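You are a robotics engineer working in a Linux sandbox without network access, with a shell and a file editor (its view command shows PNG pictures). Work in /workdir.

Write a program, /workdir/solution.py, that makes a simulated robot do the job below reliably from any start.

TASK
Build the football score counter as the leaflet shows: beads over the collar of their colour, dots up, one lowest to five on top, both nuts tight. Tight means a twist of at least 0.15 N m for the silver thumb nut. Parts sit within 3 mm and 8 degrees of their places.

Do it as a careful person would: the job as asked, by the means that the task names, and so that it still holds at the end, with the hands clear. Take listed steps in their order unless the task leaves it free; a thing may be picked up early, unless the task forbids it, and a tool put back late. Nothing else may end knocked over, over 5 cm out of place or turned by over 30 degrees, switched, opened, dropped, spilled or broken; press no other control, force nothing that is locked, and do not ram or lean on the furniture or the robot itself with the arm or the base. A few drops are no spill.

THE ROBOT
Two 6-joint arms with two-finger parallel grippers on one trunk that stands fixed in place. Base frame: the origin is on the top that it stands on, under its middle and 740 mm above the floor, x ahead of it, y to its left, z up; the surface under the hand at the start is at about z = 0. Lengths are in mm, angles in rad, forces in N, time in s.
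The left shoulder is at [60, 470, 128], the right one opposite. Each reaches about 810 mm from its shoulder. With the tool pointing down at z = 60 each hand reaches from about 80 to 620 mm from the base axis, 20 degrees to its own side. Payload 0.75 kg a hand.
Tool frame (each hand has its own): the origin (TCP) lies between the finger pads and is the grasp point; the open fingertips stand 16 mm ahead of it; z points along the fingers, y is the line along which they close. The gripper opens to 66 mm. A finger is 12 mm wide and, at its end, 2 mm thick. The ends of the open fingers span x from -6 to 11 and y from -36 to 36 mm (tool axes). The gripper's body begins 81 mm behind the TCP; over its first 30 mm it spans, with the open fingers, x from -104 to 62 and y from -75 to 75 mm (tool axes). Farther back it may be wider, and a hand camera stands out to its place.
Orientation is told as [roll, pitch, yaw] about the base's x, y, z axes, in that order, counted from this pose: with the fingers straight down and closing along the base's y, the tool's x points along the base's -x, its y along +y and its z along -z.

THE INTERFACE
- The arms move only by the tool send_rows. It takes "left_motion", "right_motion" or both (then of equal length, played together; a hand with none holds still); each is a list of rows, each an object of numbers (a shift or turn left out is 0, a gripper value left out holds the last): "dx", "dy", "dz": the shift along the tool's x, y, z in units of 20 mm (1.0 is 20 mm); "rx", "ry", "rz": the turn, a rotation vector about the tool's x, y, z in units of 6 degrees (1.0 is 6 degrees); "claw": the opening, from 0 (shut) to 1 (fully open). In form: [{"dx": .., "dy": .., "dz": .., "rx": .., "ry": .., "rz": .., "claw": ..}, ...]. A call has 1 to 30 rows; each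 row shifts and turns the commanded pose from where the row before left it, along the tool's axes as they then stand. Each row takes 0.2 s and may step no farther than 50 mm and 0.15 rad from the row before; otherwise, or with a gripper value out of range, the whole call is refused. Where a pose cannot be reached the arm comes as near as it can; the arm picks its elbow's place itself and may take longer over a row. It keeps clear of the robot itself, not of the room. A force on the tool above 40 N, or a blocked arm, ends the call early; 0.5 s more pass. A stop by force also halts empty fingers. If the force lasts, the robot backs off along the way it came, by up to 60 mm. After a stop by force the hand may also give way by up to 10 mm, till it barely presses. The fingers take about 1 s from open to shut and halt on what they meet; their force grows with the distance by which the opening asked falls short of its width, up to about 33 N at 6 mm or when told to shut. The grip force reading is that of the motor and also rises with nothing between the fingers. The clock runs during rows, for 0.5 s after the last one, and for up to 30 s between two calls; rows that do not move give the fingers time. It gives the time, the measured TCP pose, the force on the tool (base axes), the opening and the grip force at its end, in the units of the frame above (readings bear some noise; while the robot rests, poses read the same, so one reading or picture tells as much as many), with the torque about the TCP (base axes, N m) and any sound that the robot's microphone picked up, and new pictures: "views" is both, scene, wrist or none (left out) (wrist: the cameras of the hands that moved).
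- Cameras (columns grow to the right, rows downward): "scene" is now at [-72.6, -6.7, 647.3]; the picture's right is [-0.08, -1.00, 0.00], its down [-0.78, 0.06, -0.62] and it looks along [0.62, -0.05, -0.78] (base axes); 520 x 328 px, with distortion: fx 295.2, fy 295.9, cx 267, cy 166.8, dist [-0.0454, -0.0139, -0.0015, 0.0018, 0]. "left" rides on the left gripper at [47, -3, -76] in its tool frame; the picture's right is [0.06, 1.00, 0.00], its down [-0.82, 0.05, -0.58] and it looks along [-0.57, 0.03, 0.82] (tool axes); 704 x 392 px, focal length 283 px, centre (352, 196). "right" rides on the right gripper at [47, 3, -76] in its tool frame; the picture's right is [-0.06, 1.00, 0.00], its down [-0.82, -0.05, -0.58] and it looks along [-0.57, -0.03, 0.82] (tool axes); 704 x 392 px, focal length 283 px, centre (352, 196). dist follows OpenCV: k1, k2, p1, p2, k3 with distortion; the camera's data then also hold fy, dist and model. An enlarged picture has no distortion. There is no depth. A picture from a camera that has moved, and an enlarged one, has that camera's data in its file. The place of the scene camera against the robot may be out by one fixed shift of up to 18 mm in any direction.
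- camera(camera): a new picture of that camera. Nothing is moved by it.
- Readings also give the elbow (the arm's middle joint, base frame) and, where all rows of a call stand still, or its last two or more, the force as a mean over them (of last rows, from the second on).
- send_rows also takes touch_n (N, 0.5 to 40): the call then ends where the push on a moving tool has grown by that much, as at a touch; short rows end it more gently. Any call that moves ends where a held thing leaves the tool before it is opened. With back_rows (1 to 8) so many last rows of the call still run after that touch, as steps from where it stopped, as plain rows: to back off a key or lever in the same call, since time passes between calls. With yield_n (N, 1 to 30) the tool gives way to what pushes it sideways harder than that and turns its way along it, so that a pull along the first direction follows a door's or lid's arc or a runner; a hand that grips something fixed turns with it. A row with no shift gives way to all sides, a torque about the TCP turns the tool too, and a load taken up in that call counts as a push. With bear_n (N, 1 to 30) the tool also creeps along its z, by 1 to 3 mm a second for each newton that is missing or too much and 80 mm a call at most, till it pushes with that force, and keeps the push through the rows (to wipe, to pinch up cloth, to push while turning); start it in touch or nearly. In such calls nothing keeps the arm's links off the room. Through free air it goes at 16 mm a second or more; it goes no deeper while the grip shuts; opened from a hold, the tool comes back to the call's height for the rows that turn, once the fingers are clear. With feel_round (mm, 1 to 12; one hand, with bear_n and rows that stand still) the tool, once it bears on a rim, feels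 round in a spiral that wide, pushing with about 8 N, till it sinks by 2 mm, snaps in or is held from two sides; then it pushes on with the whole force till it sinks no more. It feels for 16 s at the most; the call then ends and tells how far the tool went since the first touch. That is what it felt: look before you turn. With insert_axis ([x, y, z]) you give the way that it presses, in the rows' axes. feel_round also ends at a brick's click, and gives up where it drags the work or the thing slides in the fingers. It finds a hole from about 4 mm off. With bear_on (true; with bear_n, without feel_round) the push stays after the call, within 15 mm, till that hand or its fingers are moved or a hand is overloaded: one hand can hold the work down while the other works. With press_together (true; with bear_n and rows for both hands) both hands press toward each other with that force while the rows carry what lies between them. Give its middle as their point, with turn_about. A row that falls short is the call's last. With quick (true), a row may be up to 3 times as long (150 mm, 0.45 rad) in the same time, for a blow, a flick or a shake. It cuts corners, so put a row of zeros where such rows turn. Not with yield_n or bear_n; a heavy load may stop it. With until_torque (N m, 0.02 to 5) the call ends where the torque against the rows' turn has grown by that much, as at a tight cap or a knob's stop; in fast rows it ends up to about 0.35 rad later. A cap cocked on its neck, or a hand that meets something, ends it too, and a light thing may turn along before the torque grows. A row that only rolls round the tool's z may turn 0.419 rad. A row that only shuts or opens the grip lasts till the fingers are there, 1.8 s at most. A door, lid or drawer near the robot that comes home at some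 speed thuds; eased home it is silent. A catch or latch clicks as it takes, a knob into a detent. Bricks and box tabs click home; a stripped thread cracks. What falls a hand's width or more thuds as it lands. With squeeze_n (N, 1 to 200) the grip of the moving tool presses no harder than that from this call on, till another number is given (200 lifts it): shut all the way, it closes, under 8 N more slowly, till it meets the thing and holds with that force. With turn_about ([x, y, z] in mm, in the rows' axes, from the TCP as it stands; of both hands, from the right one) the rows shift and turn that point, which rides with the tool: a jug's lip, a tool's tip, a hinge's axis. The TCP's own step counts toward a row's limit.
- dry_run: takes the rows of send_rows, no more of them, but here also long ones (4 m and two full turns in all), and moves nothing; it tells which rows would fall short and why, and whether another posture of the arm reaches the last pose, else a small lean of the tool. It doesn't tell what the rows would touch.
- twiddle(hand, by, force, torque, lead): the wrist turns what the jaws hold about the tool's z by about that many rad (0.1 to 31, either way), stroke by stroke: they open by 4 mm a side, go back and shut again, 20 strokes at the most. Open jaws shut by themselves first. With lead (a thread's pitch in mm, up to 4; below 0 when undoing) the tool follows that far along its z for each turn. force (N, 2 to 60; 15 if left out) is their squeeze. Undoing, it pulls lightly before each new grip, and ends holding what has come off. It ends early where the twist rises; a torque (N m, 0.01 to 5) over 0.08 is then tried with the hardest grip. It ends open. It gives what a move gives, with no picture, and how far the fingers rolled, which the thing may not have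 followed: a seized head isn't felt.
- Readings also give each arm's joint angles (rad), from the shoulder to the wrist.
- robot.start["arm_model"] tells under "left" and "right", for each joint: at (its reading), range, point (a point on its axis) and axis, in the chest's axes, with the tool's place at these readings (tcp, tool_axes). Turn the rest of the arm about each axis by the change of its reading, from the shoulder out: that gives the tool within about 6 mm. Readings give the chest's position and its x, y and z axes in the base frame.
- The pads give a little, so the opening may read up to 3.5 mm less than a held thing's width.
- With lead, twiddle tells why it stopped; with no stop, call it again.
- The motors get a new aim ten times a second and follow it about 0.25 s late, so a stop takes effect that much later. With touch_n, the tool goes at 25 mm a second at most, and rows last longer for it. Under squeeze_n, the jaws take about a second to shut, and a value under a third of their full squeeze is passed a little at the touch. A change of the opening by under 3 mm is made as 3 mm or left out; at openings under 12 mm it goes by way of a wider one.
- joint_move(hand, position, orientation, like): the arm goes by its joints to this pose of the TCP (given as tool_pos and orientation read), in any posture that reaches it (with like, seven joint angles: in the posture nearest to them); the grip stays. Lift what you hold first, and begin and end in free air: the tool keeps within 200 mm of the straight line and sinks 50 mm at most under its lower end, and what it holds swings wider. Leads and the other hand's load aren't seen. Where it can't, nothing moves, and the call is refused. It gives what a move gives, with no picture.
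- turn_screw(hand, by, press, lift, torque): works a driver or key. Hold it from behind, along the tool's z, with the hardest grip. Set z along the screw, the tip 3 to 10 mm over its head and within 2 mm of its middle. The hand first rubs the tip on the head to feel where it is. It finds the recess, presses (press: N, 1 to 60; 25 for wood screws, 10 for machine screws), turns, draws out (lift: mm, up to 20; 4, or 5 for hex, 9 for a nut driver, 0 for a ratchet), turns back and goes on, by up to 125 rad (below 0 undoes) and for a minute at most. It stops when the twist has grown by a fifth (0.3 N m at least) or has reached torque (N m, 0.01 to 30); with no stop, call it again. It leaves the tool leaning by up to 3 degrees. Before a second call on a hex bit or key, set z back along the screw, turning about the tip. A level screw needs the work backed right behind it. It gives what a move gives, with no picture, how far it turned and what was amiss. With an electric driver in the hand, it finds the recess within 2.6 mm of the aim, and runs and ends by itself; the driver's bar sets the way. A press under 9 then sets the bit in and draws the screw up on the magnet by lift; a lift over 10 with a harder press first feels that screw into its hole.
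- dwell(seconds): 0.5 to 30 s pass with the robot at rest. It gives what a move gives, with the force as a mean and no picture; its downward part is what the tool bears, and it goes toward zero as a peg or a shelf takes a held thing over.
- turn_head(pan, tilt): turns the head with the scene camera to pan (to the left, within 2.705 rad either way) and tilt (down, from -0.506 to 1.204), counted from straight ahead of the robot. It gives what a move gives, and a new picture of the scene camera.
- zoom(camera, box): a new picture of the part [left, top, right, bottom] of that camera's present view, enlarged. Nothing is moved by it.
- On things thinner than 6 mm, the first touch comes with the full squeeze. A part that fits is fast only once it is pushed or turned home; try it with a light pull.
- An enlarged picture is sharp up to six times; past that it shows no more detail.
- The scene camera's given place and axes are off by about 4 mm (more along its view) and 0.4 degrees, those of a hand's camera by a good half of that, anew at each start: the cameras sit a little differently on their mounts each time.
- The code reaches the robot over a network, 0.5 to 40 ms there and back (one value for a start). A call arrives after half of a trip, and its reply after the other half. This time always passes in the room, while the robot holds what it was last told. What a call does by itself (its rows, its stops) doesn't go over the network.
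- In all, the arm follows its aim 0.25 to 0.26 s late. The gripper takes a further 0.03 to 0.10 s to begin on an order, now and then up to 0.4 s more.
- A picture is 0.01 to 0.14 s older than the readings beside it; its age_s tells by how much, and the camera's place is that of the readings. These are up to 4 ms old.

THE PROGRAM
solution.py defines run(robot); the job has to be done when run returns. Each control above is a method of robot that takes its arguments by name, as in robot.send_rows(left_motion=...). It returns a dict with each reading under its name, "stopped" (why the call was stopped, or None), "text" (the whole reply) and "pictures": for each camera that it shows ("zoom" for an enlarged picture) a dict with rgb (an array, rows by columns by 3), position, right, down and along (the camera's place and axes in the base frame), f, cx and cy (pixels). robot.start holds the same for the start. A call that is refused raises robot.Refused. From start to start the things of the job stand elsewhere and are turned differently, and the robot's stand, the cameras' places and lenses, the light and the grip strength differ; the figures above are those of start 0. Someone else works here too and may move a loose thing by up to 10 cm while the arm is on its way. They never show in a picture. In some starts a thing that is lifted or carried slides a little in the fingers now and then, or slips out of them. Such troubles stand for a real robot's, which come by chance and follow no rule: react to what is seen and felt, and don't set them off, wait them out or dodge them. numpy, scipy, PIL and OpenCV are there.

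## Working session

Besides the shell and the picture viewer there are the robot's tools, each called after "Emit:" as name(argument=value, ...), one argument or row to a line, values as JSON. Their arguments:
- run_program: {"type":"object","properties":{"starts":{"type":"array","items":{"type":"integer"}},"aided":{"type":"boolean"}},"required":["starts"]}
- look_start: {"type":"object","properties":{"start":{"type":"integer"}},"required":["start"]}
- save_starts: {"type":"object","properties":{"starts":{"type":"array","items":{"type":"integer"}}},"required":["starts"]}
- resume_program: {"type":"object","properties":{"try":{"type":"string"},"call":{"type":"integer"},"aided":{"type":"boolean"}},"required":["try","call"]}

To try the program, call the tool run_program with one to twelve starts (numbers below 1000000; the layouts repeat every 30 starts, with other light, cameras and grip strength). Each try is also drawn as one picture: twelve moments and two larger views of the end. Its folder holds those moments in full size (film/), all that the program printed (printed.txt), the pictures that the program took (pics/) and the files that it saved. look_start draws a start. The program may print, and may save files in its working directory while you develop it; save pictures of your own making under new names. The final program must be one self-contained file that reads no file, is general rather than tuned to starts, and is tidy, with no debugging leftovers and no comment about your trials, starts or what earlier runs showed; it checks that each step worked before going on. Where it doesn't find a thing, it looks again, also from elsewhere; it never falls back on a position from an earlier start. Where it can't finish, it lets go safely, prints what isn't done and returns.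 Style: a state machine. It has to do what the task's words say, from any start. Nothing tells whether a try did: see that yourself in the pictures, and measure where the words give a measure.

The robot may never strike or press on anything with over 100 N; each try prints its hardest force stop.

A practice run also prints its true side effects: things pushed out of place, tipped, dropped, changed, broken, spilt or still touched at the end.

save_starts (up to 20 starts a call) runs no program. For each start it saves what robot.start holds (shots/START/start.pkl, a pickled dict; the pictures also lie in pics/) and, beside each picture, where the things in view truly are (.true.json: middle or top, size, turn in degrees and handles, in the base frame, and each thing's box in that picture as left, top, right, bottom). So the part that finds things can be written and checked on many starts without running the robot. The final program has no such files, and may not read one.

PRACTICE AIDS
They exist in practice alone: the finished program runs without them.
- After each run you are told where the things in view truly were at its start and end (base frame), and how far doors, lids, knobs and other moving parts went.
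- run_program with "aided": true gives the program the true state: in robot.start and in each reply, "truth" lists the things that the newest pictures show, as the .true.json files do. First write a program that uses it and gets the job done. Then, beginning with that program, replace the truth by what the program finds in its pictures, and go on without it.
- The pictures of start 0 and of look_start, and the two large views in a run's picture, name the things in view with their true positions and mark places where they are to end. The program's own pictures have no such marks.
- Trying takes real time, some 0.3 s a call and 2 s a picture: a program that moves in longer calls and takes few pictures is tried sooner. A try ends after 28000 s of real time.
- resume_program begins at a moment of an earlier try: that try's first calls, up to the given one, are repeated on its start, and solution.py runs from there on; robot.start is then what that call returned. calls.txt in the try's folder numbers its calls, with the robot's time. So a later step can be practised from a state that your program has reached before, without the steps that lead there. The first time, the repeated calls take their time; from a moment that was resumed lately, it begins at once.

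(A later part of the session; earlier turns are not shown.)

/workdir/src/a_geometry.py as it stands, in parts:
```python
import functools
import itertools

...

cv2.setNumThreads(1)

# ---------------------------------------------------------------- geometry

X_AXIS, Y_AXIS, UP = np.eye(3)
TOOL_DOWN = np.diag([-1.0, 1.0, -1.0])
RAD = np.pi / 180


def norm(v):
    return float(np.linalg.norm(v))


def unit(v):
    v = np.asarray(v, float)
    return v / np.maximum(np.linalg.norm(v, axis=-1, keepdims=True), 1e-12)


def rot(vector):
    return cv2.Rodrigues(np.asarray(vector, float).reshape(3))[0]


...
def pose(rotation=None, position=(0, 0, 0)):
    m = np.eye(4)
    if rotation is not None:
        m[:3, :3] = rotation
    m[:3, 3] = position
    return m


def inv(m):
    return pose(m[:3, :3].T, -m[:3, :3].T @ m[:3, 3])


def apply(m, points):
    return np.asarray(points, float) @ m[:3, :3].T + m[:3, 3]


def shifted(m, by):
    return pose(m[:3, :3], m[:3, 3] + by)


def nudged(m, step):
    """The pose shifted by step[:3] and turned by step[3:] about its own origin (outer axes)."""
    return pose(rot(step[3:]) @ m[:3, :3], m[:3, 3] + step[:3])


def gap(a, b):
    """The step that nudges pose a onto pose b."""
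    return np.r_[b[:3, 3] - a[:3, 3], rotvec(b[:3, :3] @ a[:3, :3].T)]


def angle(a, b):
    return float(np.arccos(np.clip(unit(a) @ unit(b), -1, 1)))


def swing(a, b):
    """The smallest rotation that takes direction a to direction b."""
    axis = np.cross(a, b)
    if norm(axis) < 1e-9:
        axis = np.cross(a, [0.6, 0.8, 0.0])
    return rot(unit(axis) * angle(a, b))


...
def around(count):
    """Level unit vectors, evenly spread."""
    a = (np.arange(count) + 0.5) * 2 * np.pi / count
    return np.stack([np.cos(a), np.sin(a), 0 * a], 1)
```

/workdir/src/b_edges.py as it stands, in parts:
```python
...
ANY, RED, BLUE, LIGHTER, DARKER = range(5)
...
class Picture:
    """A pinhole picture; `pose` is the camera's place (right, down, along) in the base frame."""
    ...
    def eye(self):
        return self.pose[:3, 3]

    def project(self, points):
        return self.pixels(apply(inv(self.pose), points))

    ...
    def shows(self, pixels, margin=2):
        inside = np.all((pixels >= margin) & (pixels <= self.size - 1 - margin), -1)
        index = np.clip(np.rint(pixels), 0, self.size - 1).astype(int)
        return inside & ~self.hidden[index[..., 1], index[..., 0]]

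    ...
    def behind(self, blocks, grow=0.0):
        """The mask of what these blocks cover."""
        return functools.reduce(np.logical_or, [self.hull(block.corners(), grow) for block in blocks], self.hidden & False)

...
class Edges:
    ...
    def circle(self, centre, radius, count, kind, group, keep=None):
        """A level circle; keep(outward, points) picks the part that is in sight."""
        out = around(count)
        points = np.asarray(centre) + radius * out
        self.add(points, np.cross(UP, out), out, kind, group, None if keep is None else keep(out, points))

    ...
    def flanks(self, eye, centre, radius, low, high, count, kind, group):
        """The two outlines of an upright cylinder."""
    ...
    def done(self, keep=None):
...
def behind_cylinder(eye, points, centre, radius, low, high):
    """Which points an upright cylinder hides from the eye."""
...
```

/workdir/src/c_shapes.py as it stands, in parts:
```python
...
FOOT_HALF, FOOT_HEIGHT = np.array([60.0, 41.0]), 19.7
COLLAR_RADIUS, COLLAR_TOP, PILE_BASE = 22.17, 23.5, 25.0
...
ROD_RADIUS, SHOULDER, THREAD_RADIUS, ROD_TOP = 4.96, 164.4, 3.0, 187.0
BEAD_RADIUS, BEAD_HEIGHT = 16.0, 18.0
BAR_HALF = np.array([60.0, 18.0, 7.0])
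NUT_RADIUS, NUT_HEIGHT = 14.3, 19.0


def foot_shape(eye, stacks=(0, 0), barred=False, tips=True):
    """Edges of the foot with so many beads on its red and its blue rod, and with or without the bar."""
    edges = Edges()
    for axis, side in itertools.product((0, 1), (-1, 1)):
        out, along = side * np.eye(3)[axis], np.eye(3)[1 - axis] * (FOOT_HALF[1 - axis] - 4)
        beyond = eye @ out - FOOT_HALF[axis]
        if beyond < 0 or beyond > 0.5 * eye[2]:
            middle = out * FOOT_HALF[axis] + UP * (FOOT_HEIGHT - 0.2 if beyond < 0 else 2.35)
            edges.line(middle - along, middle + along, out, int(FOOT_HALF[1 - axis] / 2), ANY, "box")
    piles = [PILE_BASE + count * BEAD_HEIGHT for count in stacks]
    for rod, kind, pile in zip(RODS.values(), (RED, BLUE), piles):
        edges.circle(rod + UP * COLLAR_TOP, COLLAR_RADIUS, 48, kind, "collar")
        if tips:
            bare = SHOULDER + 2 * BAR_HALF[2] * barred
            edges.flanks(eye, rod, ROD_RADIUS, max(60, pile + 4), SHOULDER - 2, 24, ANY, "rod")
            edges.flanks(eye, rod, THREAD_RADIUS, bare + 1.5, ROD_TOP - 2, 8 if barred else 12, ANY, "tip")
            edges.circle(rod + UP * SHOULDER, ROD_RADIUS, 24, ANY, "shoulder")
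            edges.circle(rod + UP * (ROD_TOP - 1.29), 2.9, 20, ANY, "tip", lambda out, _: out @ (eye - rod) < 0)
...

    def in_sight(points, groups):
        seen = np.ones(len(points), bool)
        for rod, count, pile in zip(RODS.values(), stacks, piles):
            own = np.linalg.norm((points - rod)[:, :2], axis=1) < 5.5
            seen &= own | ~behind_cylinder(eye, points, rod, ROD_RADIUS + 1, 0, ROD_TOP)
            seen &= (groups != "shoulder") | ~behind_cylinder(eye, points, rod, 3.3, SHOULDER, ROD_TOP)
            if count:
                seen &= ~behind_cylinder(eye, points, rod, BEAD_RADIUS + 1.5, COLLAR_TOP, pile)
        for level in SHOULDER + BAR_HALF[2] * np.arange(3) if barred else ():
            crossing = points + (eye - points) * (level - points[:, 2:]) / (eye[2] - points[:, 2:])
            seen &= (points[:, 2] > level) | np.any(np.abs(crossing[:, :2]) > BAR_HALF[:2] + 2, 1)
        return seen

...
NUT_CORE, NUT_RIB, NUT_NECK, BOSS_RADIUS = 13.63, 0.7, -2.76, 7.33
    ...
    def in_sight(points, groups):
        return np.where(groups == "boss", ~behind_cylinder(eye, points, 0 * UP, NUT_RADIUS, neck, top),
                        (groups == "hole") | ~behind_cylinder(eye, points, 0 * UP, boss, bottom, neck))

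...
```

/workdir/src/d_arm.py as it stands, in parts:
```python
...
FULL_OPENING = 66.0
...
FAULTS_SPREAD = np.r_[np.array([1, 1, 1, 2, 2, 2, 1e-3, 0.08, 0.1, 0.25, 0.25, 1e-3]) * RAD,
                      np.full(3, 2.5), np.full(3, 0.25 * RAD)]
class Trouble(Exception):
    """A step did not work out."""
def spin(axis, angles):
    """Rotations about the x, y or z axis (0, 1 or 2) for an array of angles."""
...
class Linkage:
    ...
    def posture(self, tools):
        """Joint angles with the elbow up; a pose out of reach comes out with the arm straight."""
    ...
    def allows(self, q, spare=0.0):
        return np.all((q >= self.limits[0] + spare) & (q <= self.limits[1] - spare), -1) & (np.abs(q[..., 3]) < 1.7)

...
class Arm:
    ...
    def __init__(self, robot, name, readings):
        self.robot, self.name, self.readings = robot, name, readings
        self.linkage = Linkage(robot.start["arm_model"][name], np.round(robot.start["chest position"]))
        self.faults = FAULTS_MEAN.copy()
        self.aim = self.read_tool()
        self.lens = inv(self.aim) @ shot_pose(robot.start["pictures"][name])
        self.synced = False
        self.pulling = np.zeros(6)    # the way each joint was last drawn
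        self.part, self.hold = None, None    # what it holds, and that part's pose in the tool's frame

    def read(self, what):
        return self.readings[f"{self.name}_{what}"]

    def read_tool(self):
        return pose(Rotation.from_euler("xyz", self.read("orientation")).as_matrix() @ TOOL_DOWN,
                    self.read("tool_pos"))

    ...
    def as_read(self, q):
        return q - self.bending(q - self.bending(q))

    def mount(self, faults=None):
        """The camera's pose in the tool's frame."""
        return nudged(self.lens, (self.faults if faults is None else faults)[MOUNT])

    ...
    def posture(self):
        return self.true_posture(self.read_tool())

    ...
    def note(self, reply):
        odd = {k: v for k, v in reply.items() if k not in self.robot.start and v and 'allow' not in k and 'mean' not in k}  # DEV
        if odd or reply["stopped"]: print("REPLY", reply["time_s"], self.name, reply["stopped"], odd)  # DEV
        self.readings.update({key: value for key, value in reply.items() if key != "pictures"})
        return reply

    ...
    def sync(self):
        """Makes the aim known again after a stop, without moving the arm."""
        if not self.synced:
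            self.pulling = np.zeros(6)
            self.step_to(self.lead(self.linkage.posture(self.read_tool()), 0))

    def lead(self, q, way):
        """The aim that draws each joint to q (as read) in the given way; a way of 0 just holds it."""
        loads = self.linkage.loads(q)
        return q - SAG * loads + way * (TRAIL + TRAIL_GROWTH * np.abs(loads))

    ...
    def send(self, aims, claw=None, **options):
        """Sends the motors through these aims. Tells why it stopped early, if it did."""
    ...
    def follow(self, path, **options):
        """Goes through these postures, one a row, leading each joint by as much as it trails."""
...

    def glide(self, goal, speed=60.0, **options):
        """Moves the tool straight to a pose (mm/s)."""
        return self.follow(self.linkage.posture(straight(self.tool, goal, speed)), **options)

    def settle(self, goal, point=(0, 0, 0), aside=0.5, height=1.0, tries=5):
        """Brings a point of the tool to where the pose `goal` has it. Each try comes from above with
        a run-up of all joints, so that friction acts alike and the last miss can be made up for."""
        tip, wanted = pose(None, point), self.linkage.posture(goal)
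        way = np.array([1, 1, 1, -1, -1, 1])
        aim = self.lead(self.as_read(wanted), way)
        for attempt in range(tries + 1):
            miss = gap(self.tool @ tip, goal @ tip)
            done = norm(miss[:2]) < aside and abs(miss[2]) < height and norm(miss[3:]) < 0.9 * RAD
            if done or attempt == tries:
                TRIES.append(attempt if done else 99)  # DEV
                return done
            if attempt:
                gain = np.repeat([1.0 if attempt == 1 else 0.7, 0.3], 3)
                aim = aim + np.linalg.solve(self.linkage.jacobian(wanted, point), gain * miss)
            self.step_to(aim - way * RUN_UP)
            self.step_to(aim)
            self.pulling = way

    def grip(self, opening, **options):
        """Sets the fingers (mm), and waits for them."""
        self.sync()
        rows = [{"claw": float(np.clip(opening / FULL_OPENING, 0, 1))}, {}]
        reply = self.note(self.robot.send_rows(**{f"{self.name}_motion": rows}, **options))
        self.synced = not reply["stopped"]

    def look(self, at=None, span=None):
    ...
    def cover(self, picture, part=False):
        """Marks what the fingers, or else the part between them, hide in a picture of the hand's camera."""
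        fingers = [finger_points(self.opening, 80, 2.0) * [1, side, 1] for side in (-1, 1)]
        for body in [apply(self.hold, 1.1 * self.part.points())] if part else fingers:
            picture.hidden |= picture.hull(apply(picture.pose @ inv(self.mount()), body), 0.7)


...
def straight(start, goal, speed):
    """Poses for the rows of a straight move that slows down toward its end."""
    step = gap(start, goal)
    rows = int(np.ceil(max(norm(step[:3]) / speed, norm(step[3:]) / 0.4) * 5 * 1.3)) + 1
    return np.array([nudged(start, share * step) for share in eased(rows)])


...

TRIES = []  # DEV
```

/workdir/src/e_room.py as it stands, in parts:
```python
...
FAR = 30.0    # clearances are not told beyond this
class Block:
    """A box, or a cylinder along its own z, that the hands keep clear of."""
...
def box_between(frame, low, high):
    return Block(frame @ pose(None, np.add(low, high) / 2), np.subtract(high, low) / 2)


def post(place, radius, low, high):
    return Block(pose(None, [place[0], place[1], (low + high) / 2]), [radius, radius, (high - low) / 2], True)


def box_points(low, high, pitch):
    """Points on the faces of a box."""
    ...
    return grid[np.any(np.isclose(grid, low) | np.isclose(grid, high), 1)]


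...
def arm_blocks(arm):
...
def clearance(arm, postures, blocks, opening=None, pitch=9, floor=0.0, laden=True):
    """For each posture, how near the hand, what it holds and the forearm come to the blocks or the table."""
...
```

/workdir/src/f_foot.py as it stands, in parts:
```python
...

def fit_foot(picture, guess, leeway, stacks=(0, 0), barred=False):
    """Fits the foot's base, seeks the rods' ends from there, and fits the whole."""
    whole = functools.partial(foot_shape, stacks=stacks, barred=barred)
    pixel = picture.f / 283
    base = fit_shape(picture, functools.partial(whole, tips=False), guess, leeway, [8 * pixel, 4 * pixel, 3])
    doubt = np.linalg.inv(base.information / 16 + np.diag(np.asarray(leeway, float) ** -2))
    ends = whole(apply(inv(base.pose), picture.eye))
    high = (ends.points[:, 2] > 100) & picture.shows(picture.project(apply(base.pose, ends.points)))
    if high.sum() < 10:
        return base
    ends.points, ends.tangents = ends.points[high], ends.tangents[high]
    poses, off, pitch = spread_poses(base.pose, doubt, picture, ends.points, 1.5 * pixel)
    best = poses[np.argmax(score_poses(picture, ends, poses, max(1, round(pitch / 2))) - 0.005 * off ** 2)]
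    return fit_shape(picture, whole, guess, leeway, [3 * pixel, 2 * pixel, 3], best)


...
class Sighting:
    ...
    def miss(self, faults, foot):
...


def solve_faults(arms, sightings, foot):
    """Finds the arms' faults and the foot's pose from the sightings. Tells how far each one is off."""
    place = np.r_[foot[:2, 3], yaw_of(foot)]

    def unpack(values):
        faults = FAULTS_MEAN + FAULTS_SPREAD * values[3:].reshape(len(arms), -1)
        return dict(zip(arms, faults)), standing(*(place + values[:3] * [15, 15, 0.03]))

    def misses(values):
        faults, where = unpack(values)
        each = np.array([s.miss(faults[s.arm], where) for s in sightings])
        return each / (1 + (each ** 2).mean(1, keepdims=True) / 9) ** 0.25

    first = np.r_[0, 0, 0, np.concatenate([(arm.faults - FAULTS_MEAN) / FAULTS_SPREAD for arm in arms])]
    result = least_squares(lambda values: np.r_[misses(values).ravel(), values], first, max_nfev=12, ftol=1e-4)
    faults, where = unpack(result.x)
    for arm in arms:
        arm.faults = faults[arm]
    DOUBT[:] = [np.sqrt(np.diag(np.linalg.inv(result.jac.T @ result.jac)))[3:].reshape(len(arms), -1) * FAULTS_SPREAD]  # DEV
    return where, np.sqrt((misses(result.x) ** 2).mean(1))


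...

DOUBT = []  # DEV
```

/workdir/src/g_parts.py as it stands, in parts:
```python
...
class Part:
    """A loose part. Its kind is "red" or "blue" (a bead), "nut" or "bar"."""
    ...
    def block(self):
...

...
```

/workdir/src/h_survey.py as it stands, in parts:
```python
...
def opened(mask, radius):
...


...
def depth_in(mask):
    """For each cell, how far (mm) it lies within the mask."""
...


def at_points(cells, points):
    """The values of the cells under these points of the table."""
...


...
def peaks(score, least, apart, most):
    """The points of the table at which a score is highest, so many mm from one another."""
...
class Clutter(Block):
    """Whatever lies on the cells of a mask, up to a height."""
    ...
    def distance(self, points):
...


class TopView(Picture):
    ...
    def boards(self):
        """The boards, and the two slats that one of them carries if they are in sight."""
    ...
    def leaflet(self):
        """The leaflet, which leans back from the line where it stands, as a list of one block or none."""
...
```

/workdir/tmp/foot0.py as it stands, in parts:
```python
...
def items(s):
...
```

```bash
cd /workdir && cat > src/i_plans.py <<'E'

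# ---------------------------------------------------------------- the room

BAR_TOP = SHOULDER + 2 * BAR_HALF[2]
CLUTTER_HEIGHT = 42.0


class Room:
    """What is known of the table: the counter as far as it is built, the part wanted next, and all else."""

    def __init__(self, arms):
        self.arms, self.foot, self.part = arms, None, None
        self.stacks, self.barred, self.nuts = dict.fromkeys(RODS, 0), False, []
        self.boards, self.leaflet, self.spots = [], [], []
        self.clutter = [post((300, 0), 300, 0, ROD_TOP)]
        self.body = [post((0, 0), 60, 0, 450)] + [post(arm.linkage.shoulder, radius, 0, height) for arm in arms
                                                  for radius, height in ((70, 170), (125, 22))]

    def rod(self, colour, height=0.0):
        return apply(self.foot, RODS[colour] + UP * height)

    def pile(self, colour):
        return PILE_BASE + self.stacks[colour] * BEAD_HEIGHT

    def foot_shape(self, eye, tips=True):
        return foot_shape(eye, self.stacks, self.barred, self.nuts, tips)

    def base(self):
        return box_between(self.foot, np.r_[-FOOT_HALF, 0], np.r_[FOOT_HALF, FOOT_HEIGHT])

    def uprights(self):
        """The counter without its base."""
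        blocks = [post(self.rod(colour), radius, FOOT_HEIGHT, top) for colour in RODS for radius, top in
                  ((ROD_RADIUS, ROD_TOP), (COLLAR_RADIUS, COLLAR_TOP), (BEAD_RADIUS, self.pile(colour)))]
        if self.barred:
            blocks.append(Block(self.foot @ pose(None, UP * (BAR_TOP - BAR_HALF[2])), BAR_HALF))
        return blocks + [post(self.rod(colour), NUT_RADIUS, BAR_TOP, BAR_TOP + NUT_HEIGHT) for colour in self.nuts]

    def counter(self):
        return [] if self.foot is None else [self.base()] + self.uprights()

    def things(self, arm):
        """All that an arm keeps clear of, but for the boards and the wanted part."""
        other = [block for a in self.arms if a is not arm for block in arm_blocks(a)]
        return self.body + other + self.leaflet + self.clutter + self.counter()

    def blocks(self, arm):
        return self.things(arm) + self.boards + ([self.part.block()] if self.part else [])

    def take_in(self, view):
        """Notes the boards, the leaflet, all that lies about, and the bare spots."""
        self.boards, self.leaflet = view.boards(), view.leaflet() or self.leaflet
        known = view.behind(self.counter() + self.leaflet + ([self.part.block()] if self.part else []), 6)
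        self.clutter = [Clutter(opened(view.foreign & ~known, 4.5), CLUTTER_HEIGHT)]
        taken = view.behind(self.counter() + [board for board in self.boards if board.pose[2, 3] > BOARD_TOP])
        self.spots = []
        for mask, level in ((view.cloth, 0.0), (view.wood, BOARD_TOP)):
            bare = depth_in(~opened(~mask, 3) & ~taken)
            score = bare.clip(max=85) - 0.1 * np.hypot(TABLE[..., 0] - 220, TABLE[..., 1])
            self.spots += [(point * [1, 1, 0] + UP * level, at_points(bare, point))
                           for point in peaks(np.where(bare > 40, score, 0), 1, 90, 5)]

    def open_to(self, view, kind):
        """The cells of a view in which a loose part of this kind can be told from what else is there."""
        fixed = self.uprights() + self.leaflet + self.body + [self.base()] * (kind not in RODS)
        return view.table & view.seen & ~view.behind(fixed, 3)

    def rest(self, part, eye):
        """Slides a part along the line of sight, which tells little of distance, till it rests on something."""
        slides = np.arange(-45, 15, 0.5)[:, None] * unit(part.centre - eye)
        points = (apply(part.pose, part.points()) + slides[:, None]).reshape(-1, 3)
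        gaps = [Block(b.pose, b.half - [3, 3, 0]).distance(points) for b in self.boards + [self.base()]]
        touching = np.min(gaps + [points[:, 2]], 0).reshape(len(slides), -1).min(1) <= 0
        if touching.any():
            part.pose = shifted(part.pose, slides[touching.argmax()])


# ---------------------------------------------------------------- plans for the hands

HOVER, LIFT = 55.0, 45.0
SPARE = 14.0    # by so much the fingers open wider than a part
DEPTH = 9.0    # so far ahead of the TCP a part is held
UPRIGHT_REACH = 514.0    # so far from its shoulder a hand can stand upright over a rod

Grasp = collections.namedtuple("Grasp", "cost arm hold tool")
Fitting = collections.namedtuple("Fitting", "cost colour tool lowest")
Shift = collections.namedtuple("Shift", "cost arm colour tool foot")


def cheapest(plans):
    """The plan that costs least, or None if none can be done."""
    return min((plan for plan in plans if plan and np.isfinite(plan.cost)), key=lambda plan: plan.cost, default=None)


def plain_hold(part, lean=0.0, rise=0.0):
    """The part's pose between the fingers: the tool leans about the line along which they close,
    and grips by `rise` above the part's waist."""
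    turn = spin(1, lean) @ TOOL_DOWN
    waist = (NUT_HEIGHT / 2 + NUT_NECK) / 2 * (part.kind == "nut")
    return pose(turn, UP * DEPTH - turn @ UP * (waist + rise))


def round_about(where, hold, count=24):
    """The tool's poses that have a held thing at `where`, turned about its own axis in so many steps."""
    spins = np.tile(np.eye(4), (count, 1, 1))
    spins[:, :3, :3] = spin(2, np.arange(count) * 2 * np.pi / count)
    return where @ spins @ inv(hold)


def moved(tools, by):
    tools = np.array(tools)
    tools[..., :3, 3] += by
    return tools


def backed(tools, by):
    return moved(tools, -by * tools[..., :3, 2])


def strain(arm, postures):
    """A cost of postures that grows near the joints' limits and near postures that have failed."""
    spare = np.minimum(postures - arm.linkage.limits[0], arm.linkage.limits[1] - postures)
    cost = (12 * (0.35 - spare).clip(0)).sum(-1) + 0.6 * np.abs(postures[..., 3]) + 0.5 * np.abs(postures[..., 5])
    return cost + sum(25 * (1 - np.linalg.norm(postures - q, axis=-1) / 0.6).clip(0) for q in arm.failed)


def grasp_costs(room, arm, tools, opening, lift=LIFT):
    """The cost of coming to each of these poses with open fingers; infinite where it cannot be done."""
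    postures = arm.linkage.posture(np.stack([backed(tools, by) for by in (0, 12, 30, HOVER)] + [moved(tools, lift * UP)], 1))
    costs = np.where(arm.linkage.allows(postures, 0.02).all(1), strain(arm, postures[:, 0]), np.inf)
    for blocks, floor, stages, least, ample in ((room.boards, 0.0, 1, 1.5, 4), (room.things(arm), -FAR, 5, 2, 12)):
        rows = np.flatnonzero(np.isfinite(costs))
        if len(rows):
            free = clearance(arm, postures[rows, :stages], blocks, opening, floor=floor, laden=False)
            free = free.reshape(len(rows), -1).min(1)
            costs[rows] += np.where(free < least, np.inf, 1.5 * (ample - free).clip(0))
    return costs


def grasps(room, part, leans=range(-132, 133, 12)):
    """For each arm and lean the best way to take a part, the cheapest first."""
    where, found = part.pose, []
    if part.round:
        where = pose(swing(UP, where[:3, 2]) @ spin(2, np.arctan2(where[1, 2], where[0, 2])), part.centre)
    for arm, lean in itertools.product(room.arms, leans):
        best = None
        for rise in (0, 2, 4, 6.5)[:3 if part.kind == "nut" else 4]:
            if best and best.cost < 1.5 * rise + best.base:
                break
            tools = round_about(where, plain_hold(part, lean * RAD, rise * np.sign(where[2, 2])), 24 if part.round else 2)
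            tools = tools[tools[:, 2, 2] < -np.cos(58 * RAD)]
            if len(tools):
                costs = grasp_costs(room, arm, tools, part.width + SPARE) + 1.5 * rise + 6 * np.abs(tools[:, 2, 1])
                tool = tools[costs.argmin()]
                found.append(Grasp(costs.min() + 0.1 * abs(lean), arm, inv(tool) @ part.pose, tool))
                best = None
    return sorted((grasp for grasp in found if np.isfinite(grasp.cost)), key=lambda grasp: grasp.cost)
E
python - <<'E'
p='/workdir/src/i_plans.py'; s=open(p).read()
s=s[:s.index('def grasps(room, part')]
s+='''def grasps(room, part, leans=range(-132, 133, 12)):
    """For each arm and lean the best way to take a part, the cheapest first."""
    where, found = part.pose, []
    if part.round:
        where = pose(swing(UP, where[:3, 2]) @ spin(2, np.arctan2(where[1, 2], where[0, 2])), part.centre)
    rises = np.array([0, 2, 4] if part.kind == "nut" else [0, 2, 4, 6.5])
    for arm, lean in itertools.product(room.arms, leans):
        holds = [plain_hold(part, lean * RAD, rise * np.sign(where[2, 2])) for rise in rises]
        tools = np.concatenate([round_about(where, hold, 24 if part.round else 2) for hold in holds])
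        costs = np.repeat(1.5 * rises, len(tools) // len(rises)) + 6 * np.abs(tools[:, 2, 1]) + 0.1 * abs(lean)
        steep = tools[:, 2, 2] < -np.cos(58 * RAD)
        if steep.any():
            tools, costs = tools[steep], costs[steep] + grasp_costs(room, arm, tools[steep], part.width + SPARE)
            found.append(Grasp(costs.min(), arm, inv(tools[costs.argmin()]) @ part.pose, tools[costs.argmin()]))
    return sorted((grasp for grasp in found if np.isfinite(grasp.cost)), key=lambda grasp: grasp.cost)


def seat(room, part, colour, bottom):
    """The pose of a part that is on its rod, or for the bar on both, with its underside at this height."""
    return room.foot @ pose(None, (RODS[colour] if part.round else 0) + UP * (bottom + part.half[2]))


def final_level(room, part):
    return {"bar": SHOULDER, "nut": BAR_TOP}.get(part.kind) or room.pile(part.kind)


def roll_range(room, arm, tool, opening=44):
    """The first and the last angle of the longest free roll of a hand that stands at this pose."""
    postures = np.tile(arm.linkage.posture(tool), (27, 1))
    postures[:, 5] = np.linspace(-2.6, 2.6, 27)
    free = (clearance(arm, postures, room.body + room.leaflet, opening, 16, laden=False) > 12) & arm.linkage.allows(postures)
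    runs = [list(run) for fine, run in itertools.groupby(range(27), free.__getitem__) if fine]
    return postures[max(runs, key=len, default=[0]), 5][[0, -1]]


def fitting_on(room, arm, part, colour, hold, near=None):
    """The best pose of the tool that has a held part just over a rod, and how low its underside can go."""
    tools = round_about(seat(room, part, colour, ROD_TOP), hold, 24 if part.round else 2)
    end = final_level(room, part)
    levels = np.r_[ROD_TOP + 14, np.linspace(ROD_TOP, end, int((ROD_TOP - end) / 6) + 2)]
    postures = arm.linkage.posture(np.stack([moved(tools, UP * (level - ROD_TOP)) for level in levels], 1))
    fine = np.logical_and.accumulate(arm.linkage.allows(postures, 0.02), 1)
    free = np.zeros(fine.shape)
    if fine.any():
        free[fine] = clearance(arm, postures[fine], room.things(arm), part.width + 8, laden=False)
    lowest = levels[(np.logical_and.accumulate(free >= 3.5, 1).sum(1) - 1).clip(0)]
    costs = strain(arm, postures[:, 1]) + 0.5 * (15 - free[:, :2].min(1)).clip(0)
    costs += 0.15 * (lowest - end) + 2 * (lowest - end - 70).clip(0)
    if near is not None:
        costs += 10 * np.linalg.norm(postures[:, 1] - near, axis=1)
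    if part.kind == "nut":
        first, last = roll_range(room, arm, tools[0])
        costs += 4 * np.abs(postures[:, 1, 5] - first - 0.3) + 3 * (first - last) + 16 if last - first > 1.5 else np.inf
    costs[lowest > max(end, SHOULDER - 2 * BEAD_HEIGHT) + 1e-6] = np.inf
    return Fitting(costs.min(), colour, tools[costs.argmin()], lowest[costs.argmin()])


def best_fitting(room, arm, part, hold):
    """How a part that is held so is best put on, or None. A nut must be in line with the hand."""
    if part.kind == "nut":
        colours = [colour for colour in RODS if colour not in room.nuts and angle(hold[:3, 2], -UP) < 8 * RAD]
    else:
        colours = [part.kind] * bool(part.dots) if part.round else ["red"]
    return cheapest(fitting_on(room, arm, part, colour, hold) for colour in colours)


def direct_grasp(room, part, options):
    """The best of these grasps from which the part can be put on, or None."""
    best = None
    for grasp in options:
        if best and grasp.cost > best.cost:
            break
        fitting = best_fitting(room, grasp.arm, part, grasp.hold)
        if fitting:
            best = cheapest([best, grasp._replace(cost=grasp.cost + fitting.cost)])
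    return best


def layings(room, arm, part, hold):
    """For each bare spot, the best few poses of the tool at which to let go of a held part.
    Upright is best; a nut also stands aslant, and round parts lie on their sides."""
    turns = np.array([pose(spin(2, yaw * RAD) @ spin(1, pitch * RAD) @ spin(0, roll * RAD) @ TOOL_DOWN)
                      for yaw in range(0, 360, 20) for pitch in range(-56, 57, 8) for roll in (0,)])
    held = turns @ hold
    tilts = np.arccos(held[:, 2, 2].clip(-1, 1)) / RAD
    costs = np.select([tilts < 24, (np.abs(tilts - 48) < 12) & (part.kind == "nut"), np.abs(tilts - 91) < 17],
                      [0.7 * tilts, 45, 70 + np.abs(tilts - 88)], 200 + tilts)
    keep = costs < costs.min() + 130
    turns, held, costs = turns[keep], held[keep], costs[keep]
    below = (part.points() @ np.swapaxes(held[:, :3, :3], 1, 2))[..., 2].min(1)
    found = []
    for spot, bare in room.spots:
        if bare > part.half[0] + 14:
            tools = moved(turns, spot - held[:, :3, 3] + UP * (1.5 - below[:, None]))
            total = costs + grasp_costs(room, arm, tools, part.width + SPARE)
            for _ in range(3):
                k = total.argmin()
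                found.append(Grasp(total[k], arm, hold, tools[k]))
                total[np.linalg.norm(tools[:, :3, 0] - tools[k, :3, 0], axis=1) < 0.9] = np.inf
    return sorted((laying for laying in found if np.isfinite(laying.cost)), key=lambda laying: laying.cost)


def relay_grasp(room, part, options):
    """The best of these grasps for laying the part down anew, or None."""
    best = None
    for grasp in options:
        if best and grasp.cost > best.cost:
            break
        for laying in layings(room, grasp.arm, part, grasp.hold)[:1]:
            best = cheapest([best, grasp._replace(cost=grasp.cost + laying.cost)])
    return best


def best_laying(room, arm):
    """Where to lay down the held part, so that it is easy to go on with it; or None."""
    best = None
    for laying in layings(room, arm, arm.part, arm.hold)[:14]:
        if best and laying.cost + 15 > best.cost:
            break
        lying = Part(arm.part.kind, laying.tool @ arm.hold, 1)
        if lying.tilt < 24 * RAD:
            flat = swing(lying.pose[:3, 2], UP) @ lying.pose[:3, :3]
            lying.pose = pose(flat, lying.centre)
            lying.pose[2, 3] = apply(laying.tool @ arm.hold, lying.points())[:, 2].min() - 1.5 + lying.half[2]
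        options = grasps(room, lying, range(-48, 49, 12))
        onward = direct_grasp(room, lying, options)
        cost = onward.cost if onward else 50 + min([grasp.cost for grasp in options], default=100)
        best = cheapest([best, laying._replace(cost=laying.cost + cost)])
    return best


def overreach(room, foot):
    """By how much the farther rod of a foot, or of each of several, is too far for a hand to turn its nut."""
    rods = foot[..., None, :2, 3] + np.array(list(RODS.values()))[:, :1] * foot[..., None, :2, 0]
    return np.min([np.linalg.norm(rods - arm.linkage.shoulder[:2], axis=-1) for arm in room.arms], 0).max(-1) - UPRIGHT_REACH


def can_finish(room):
    """Whether the bar and the nuts can be put on where the foot stands."""
    bar, nut = Part("bar", None), Part("nut", None)
    holds = [plain_hold(bar, lean * RAD) for lean in (0, 24, -24, 36, -36, 12, -12)]
    return ((room.barred or any(best_fitting(room, arm, bar, hold) for hold in holds for arm in room.arms))
            and all(cheapest(fitting_on(room, arm, nut, colour, plain_hold(nut)) for arm in room.arms)
                    for colour in RODS if colour not in room.nuts))


def foot_places(room):
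    """Poses within reach to which the foot can slide freely, the nearest first."""
    steps = np.array([(x, y, 0, 0, 0, turn * RAD) for x in range(-136, 137, 8) for y in range(-136, 137, 8)
                      for turn in range(-24, 25, 8)], float)
    feet = np.tile(room.foot, (len(steps), 1, 1))
    feet[:, :3, :3] = spin(2, steps[:, 5]) @ room.foot[:3, :3]
    feet[:, :3, 3] += steps[:, :3]
    rim = box_points(np.r_[-FOOT_HALF, 4], np.r_[FOOT_HALF, 5], 12)
    rim = rim[(rim[:, 2] == 4) & np.any(np.abs(rim[:, :2]) == FOOT_HALF, 1)]

    def free(step):
        points = apply(nudged(room.foot, step), rim)
        return np.min([block.distance(points) for block in room.body + room.leaflet + room.clutter + room.boards], 0)

    costs = np.linalg.norm(steps * [1, 1, 0, 0, 0, 70], axis=1)
    costs[(overreach(room, feet) > -5) | (np.linalg.norm(feet[:, :2, 3], axis=1) < 190)] = np.inf
    now, found = free(np.zeros(6)), []
    for k in np.argsort(costs)[:1500]:
        if np.isfinite(costs[k]) and len(found) < 40 and all(
                np.all(free(share * steps[k]) >= np.minimum(now - 1, 8)) for share in (1, 0.75, 0.5, 0.25)):
            found.append((costs[k] + (16 - free(steps[k]).min()).clip(0), k))
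    return [feet[k] for _, k in sorted(found)]


def best_shift(room):
    """How to bring the foot within reach by one of its rods, or None."""
    for foot in foot_places(room)[:12]:
        after, plans = copy.copy(room), []
        after.foot = foot
        for arm, colour in itertools.product(room.arms, RODS) if can_finish(after) else ():
            heights = np.arange(SHOULDER - 18, room.pile(colour) + 14, -25)
            tools = np.concatenate([round_about(pose(None, room.rod(colour, z)), pose(spin(1, lean * RAD) @ TOOL_DOWN, 2 * UP))
                                    for z in heights for lean in (0, 20, -20, 40, -40, 60, -60, 85, -85)])
            costs = 0.06 * tools[:, 2, 3] + 4 * tools[:, 2, 2] + 4 + grasp_costs(room, arm, tools, 36, 6)
            costs += grasp_costs(after, arm, foot @ inv(room.foot) @ tools, 36, 6)
            plans.append(Shift(costs.min(), arm, colour, tools[costs.argmin()], foot))
        if cheapest(plans):
            return cheapest(plans)
    return None


def sight_postures(room, arm, colours, near):
    """Postures close to `near`, the best first, from which the camera sees the ends of these rods past the hand."""
    start = arm.linkage.tool(near)
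    tip = np.mean([room.rod(colour, ROD_TOP) for colour in colours], 0)
    ahead = unit(np.cross(start[:3, 1], -UP) * [1, 1, 0])
    side = np.cross(ahead, UP)
    tools = [moved(pose(rot(lean * RAD * side), tip) @ pose(None, -tip) @ start, -back * ahead + aside * side + rise * UP)
             for lean in (-20, 0, 20) for back in (0, 15, 30, 45, 65) for aside in (-45, -25, 0, 25, 45) for rise in (12, 30, 55)]
    postures = arm.linkage.posture(tools)
    postures = postures[arm.linkage.allows(postures, 0.02)]
    picture = Picture(arm.robot.start["pictures"][arm.name])
    arm.cover(picture)
    arm.cover(picture, part=True)
    marks = np.array([[room.rod(colour, z) + 6 * out for z in (SHOULDER - 10, SHOULDER, ROD_TOP) for out in around(6)]
                      for colour in colours])
    corners = apply(room.foot, [(x, y, FOOT_HEIGHT) for x in (-55, 0, 55) for y in (-38, 38)])
    costs = []
    for q, tool in zip(postures, arm.linkage.tool(postures)):
        picture.pose = tool @ arm.mount()
        ends = picture.shows(picture.project(marks), 12).mean(1)
        costs.append(6 * norm(q - near) - 10 * ends.max() - 4 * ends.mean() - 1.5 * picture.shows(picture.project(corners)).mean())
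    postures = postures[np.argsort(costs)[:30]]
    return postures[clearance(arm, postures, room.blocks(arm)) >= 8] if len(postures) else postures
'''
s=s.replace('''spin(1, pitch * RAD) @ spin(0, roll * RAD) @ TOOL_DOWN)
                      for yaw in range(0, 360, 20) for pitch in range(-56, 57, 8) for roll in (0,)])''','''spin(1, pitch * RAD) @ TOOL_DOWN)
                      for yaw in range(0, 360, 20) for pitch in range(-56, 57, 8)])''')
open(p,'w').write(s)

p='/workdir/src/a_geometry.py'; s=open(p).read()
s=s.replace("import functools\n","import collections\nimport copy\nimport enum\nimport functools\n"); open(p,'w').write(s)

p='/workdir/src/c_shapes.py'; s=open(p).read()
s=s.replace('''def foot_shape(eye, stacks=(0, 0), barred=False, tips=True):
    """Edges of the foot with so many beads on its red and its blue rod, and with or without the bar."""''','''def foot_shape(eye, stacks, barred, nuts, tips):
    """Edges of the foot with the beads, the bar and the nuts that it carries; without `tips`, of its base alone."""''')
old=s[s.index("    piles = [PILE_BASE"):s.index("    def in_sight(points, groups):\n        seen = np.ones")]
new='''    piles = {colour: PILE_BASE + count * BEAD_HEIGHT for colour, count in stacks.items()}
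    for colour, rod in RODS.items():
        edges.circle(rod + UP * COLLAR_TOP, COLLAR_RADIUS, 48, RED if colour == "red" else BLUE, "collar")
        if tips:
            edges.flanks(eye, rod, ROD_RADIUS, max(60, piles[colour] + 4), SHOULDER - 2, 24, ANY, "rod")
        if tips and colour not in nuts:
            bare = BAR_TOP if barred else SHOULDER
            edges.flanks(eye, rod, THREAD_RADIUS, bare + 1.5, ROD_TOP - 2, 8 if barred else 12, ANY, "tip")
            edges.circle(rod + UP * SHOULDER, ROD_RADIUS, 24, ANY, "shoulder")
            edges.circle(rod + UP * (ROD_TOP - 1.29), 2.9, 20, ANY, "tip", lambda out, _: out @ (eye - rod) < 0)
            edges.circle(rod + UP * ROD_TOP, 1.98, 16, ANY, "tip")

'''
s=s.replace(old,new)
s=s.replace('''        for rod, count, pile in zip(RODS.values(), stacks, piles):
''','''        for colour, rod in RODS.items():
''')
s=s.replace('''            if count:
                seen &= ~behind_cylinder(eye, points, rod, BEAD_RADIUS + 1.5, COLLAR_TOP, pile)
''','''            if stacks[colour]:
                seen &= ~behind_cylinder(eye, points, rod, BEAD_RADIUS + 1.5, COLLAR_TOP, piles[colour])
            if colour in nuts:
                seen &= ~behind_cylinder(eye, points, rod, NUT_RADIUS + 1, BAR_TOP, BAR_TOP + NUT_HEIGHT)
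''')
s=s.replace("NUT_RADIUS, NUT_HEIGHT = 14.3, 19.0\n","BAR_TOP = SHOULDER + 2 * BAR_HALF[2]\nNUT_RADIUS, NUT_HEIGHT = 14.3, 19.0\n")
open(p,'w').write(s)
p='/workdir/src/i_plans.py'; s=open(p).read(); s=s.replace("BAR_TOP = SHOULDER + 2 * BAR_HALF[2]\n",""); open(p,'w').write(s)

p='/workdir/src/f_foot.py'; s=open(p).read()
s=s.replace('''def fit_foot(picture, guess, leeway, stacks=(0, 0), barred=False):
    """Fits the foot's base, seeks the rods' ends from there, and fits the whole."""
    whole = functools.partial(foot_shape, stacks=stacks, barred=barred)
''','''def fit_foot(picture, whole, guess, leeway):
    """Fits the base of the foot's shape, seeks the rods' ends from there, and fits the whole."""
''')
s=s.replace('''    DOUBT[:] = [np.sqrt(np.diag(np.linalg.inv(result.jac.T @ result.jac)))[3:].reshape(len(arms), -1) * FAULTS_SPREAD]  # DEV
''','').replace("\n\nDOUBT = []  # DEV","")
open(p,'w').write(s)

p='/workdir/src/d_arm.py'; s=open(p).read()
s=s.replace('''        self.part, self.hold = None, None    # what it holds, and that part's pose in the tool's frame
''','''        self.part, self.hold = None, None    # what it holds, and that part's pose in the tool's frame
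        self.way_out = None    # the pose to draw back to while the hand is among things
        self.failed = []    # postures at which the present step went wrong
''')
old=s[s.index('    def glide(self, goal'):s.index('    def settle(')]
new='''    def glide(self, goal, speed=60.0):
        """Moves the tool straight to a pose (mm/s)."""
        path = self.linkage.posture(straight(self.tool, goal, speed))
        stopped = self.follow(path)
        if stopped:
            raise Trouble(f"the {self.name} hand was stopped: {stopped}")

    def trim(self, goal):
        """Makes up for what a glide has fallen short of its goal by."""
        if norm(gap(self.tool, goal)[:3]) > 1.2:
            wanted, aim = self.as_read(self.linkage.posture(goal)), self.linkage.posture(self.aim)
            short = wanted - self.linkage.posture(self.read_tool())
            turning = (np.sign(short) != self.pulling) & (np.abs(short) > 0.003)
            aim = np.where(turning, self.lead(wanted, 0.8 * np.sign(short)), aim + short * (np.sign(short) == self.pulling))
            self.pulling = np.where(turning, np.sign(short), self.pulling)
            self.send(np.array([aim, aim]))

    def roll(self, by, step, **options):
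        """Turns the hand about its own axis, `step` rad a row. Tells why it stopped early, if it did."""
        self.sync()
        count = int(np.clip(np.ceil(abs(by) / step), 1, 30))
        reply = self.note(self.robot.send_rows(**{f"{self.name}_motion": [{"rz": by / count / (6 * RAD)}] * count}, **options))
        self.aim = self.aim @ pose(spin(2, by))
        self.synced = not reply["stopped"] and "short by" not in reply["text"]
        return reply["stopped"]

'''
s=s.replace(old,new)
s=s.replace('''    def grip(self, opening, **options):
        """Sets the fingers (mm), and waits for them."""
        self.sync()
        rows = [{"claw": float(np.clip(opening / FULL_OPENING, 0, 1))}, {}]
        reply = self.note(self.robot.send_rows(**{f"{self.name}_motion": rows}, **options))
        self.synced = not reply["stopped"]
''','''    def grip(self, opening, squeeze=200):
        """Sets the fingers (mm, N), and waits for them."""
        self.sync()
        rows = [{"claw": float(np.clip(opening / FULL_OPENING, 0, 1))}, {}]
        self.synced = not self.note(self.robot.send_rows(**{f"{self.name}_motion": rows}, squeeze_n=squeeze))["stopped"]

    def let_go(self, opening):
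        for _ in range(3):
            self.grip(opening)
            if self.opening > opening - 4:
                self.part = None
                return
        raise Trouble(f"the {self.name} fingers do not open")

    def holds(self, part):
        return abs(self.opening - part.width + 1) < 5
''')
s=s.replace('''        odd = {k: v for k, v in reply.items() if k not in self.robot.start and v and 'allow' not in k and 'mean' not in k}  # DEV
        if odd or reply["stopped"]: print("REPLY", reply["time_s"], self.name, reply["stopped"], odd)  # DEV
''','''        if reply.get("heard") or (reply["stopped"] and "torque" not in reply["stopped"]): log("REPLY", reply["time_s"], self.name, reply["stopped"], reply.get("heard"), loud=True)  # DEV
''')
s=s.replace("                TRIES.append(attempt if done else 99)  # DEV\n","                log('  settle', attempt, done, miss[:3])  # DEV\n").replace("\n\nTRIES = []  # DEV","")
open(p,'w').write(s)
p='/workdir/src/a_geometry.py'; s=open(p).read()
s=s.replace("cv2.setNumThreads(1)\n","""cv2.setNumThreads(1)
np.set_printoptions(precision=2, suppress=True, linewidth=200)  # DEV
def log(*a, loud=False):  # DEV
    t = ' '.join('%.2f' % x if isinstance(x, (float, np.floating)) else str(x) for x in a)  # DEV
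    open('log.txt', 'a').write(t + '\\n')  # DEV
    if loud: print(t)  # DEV
""")
open(p,'w').write(s)
E
```

```text
(no output)
```

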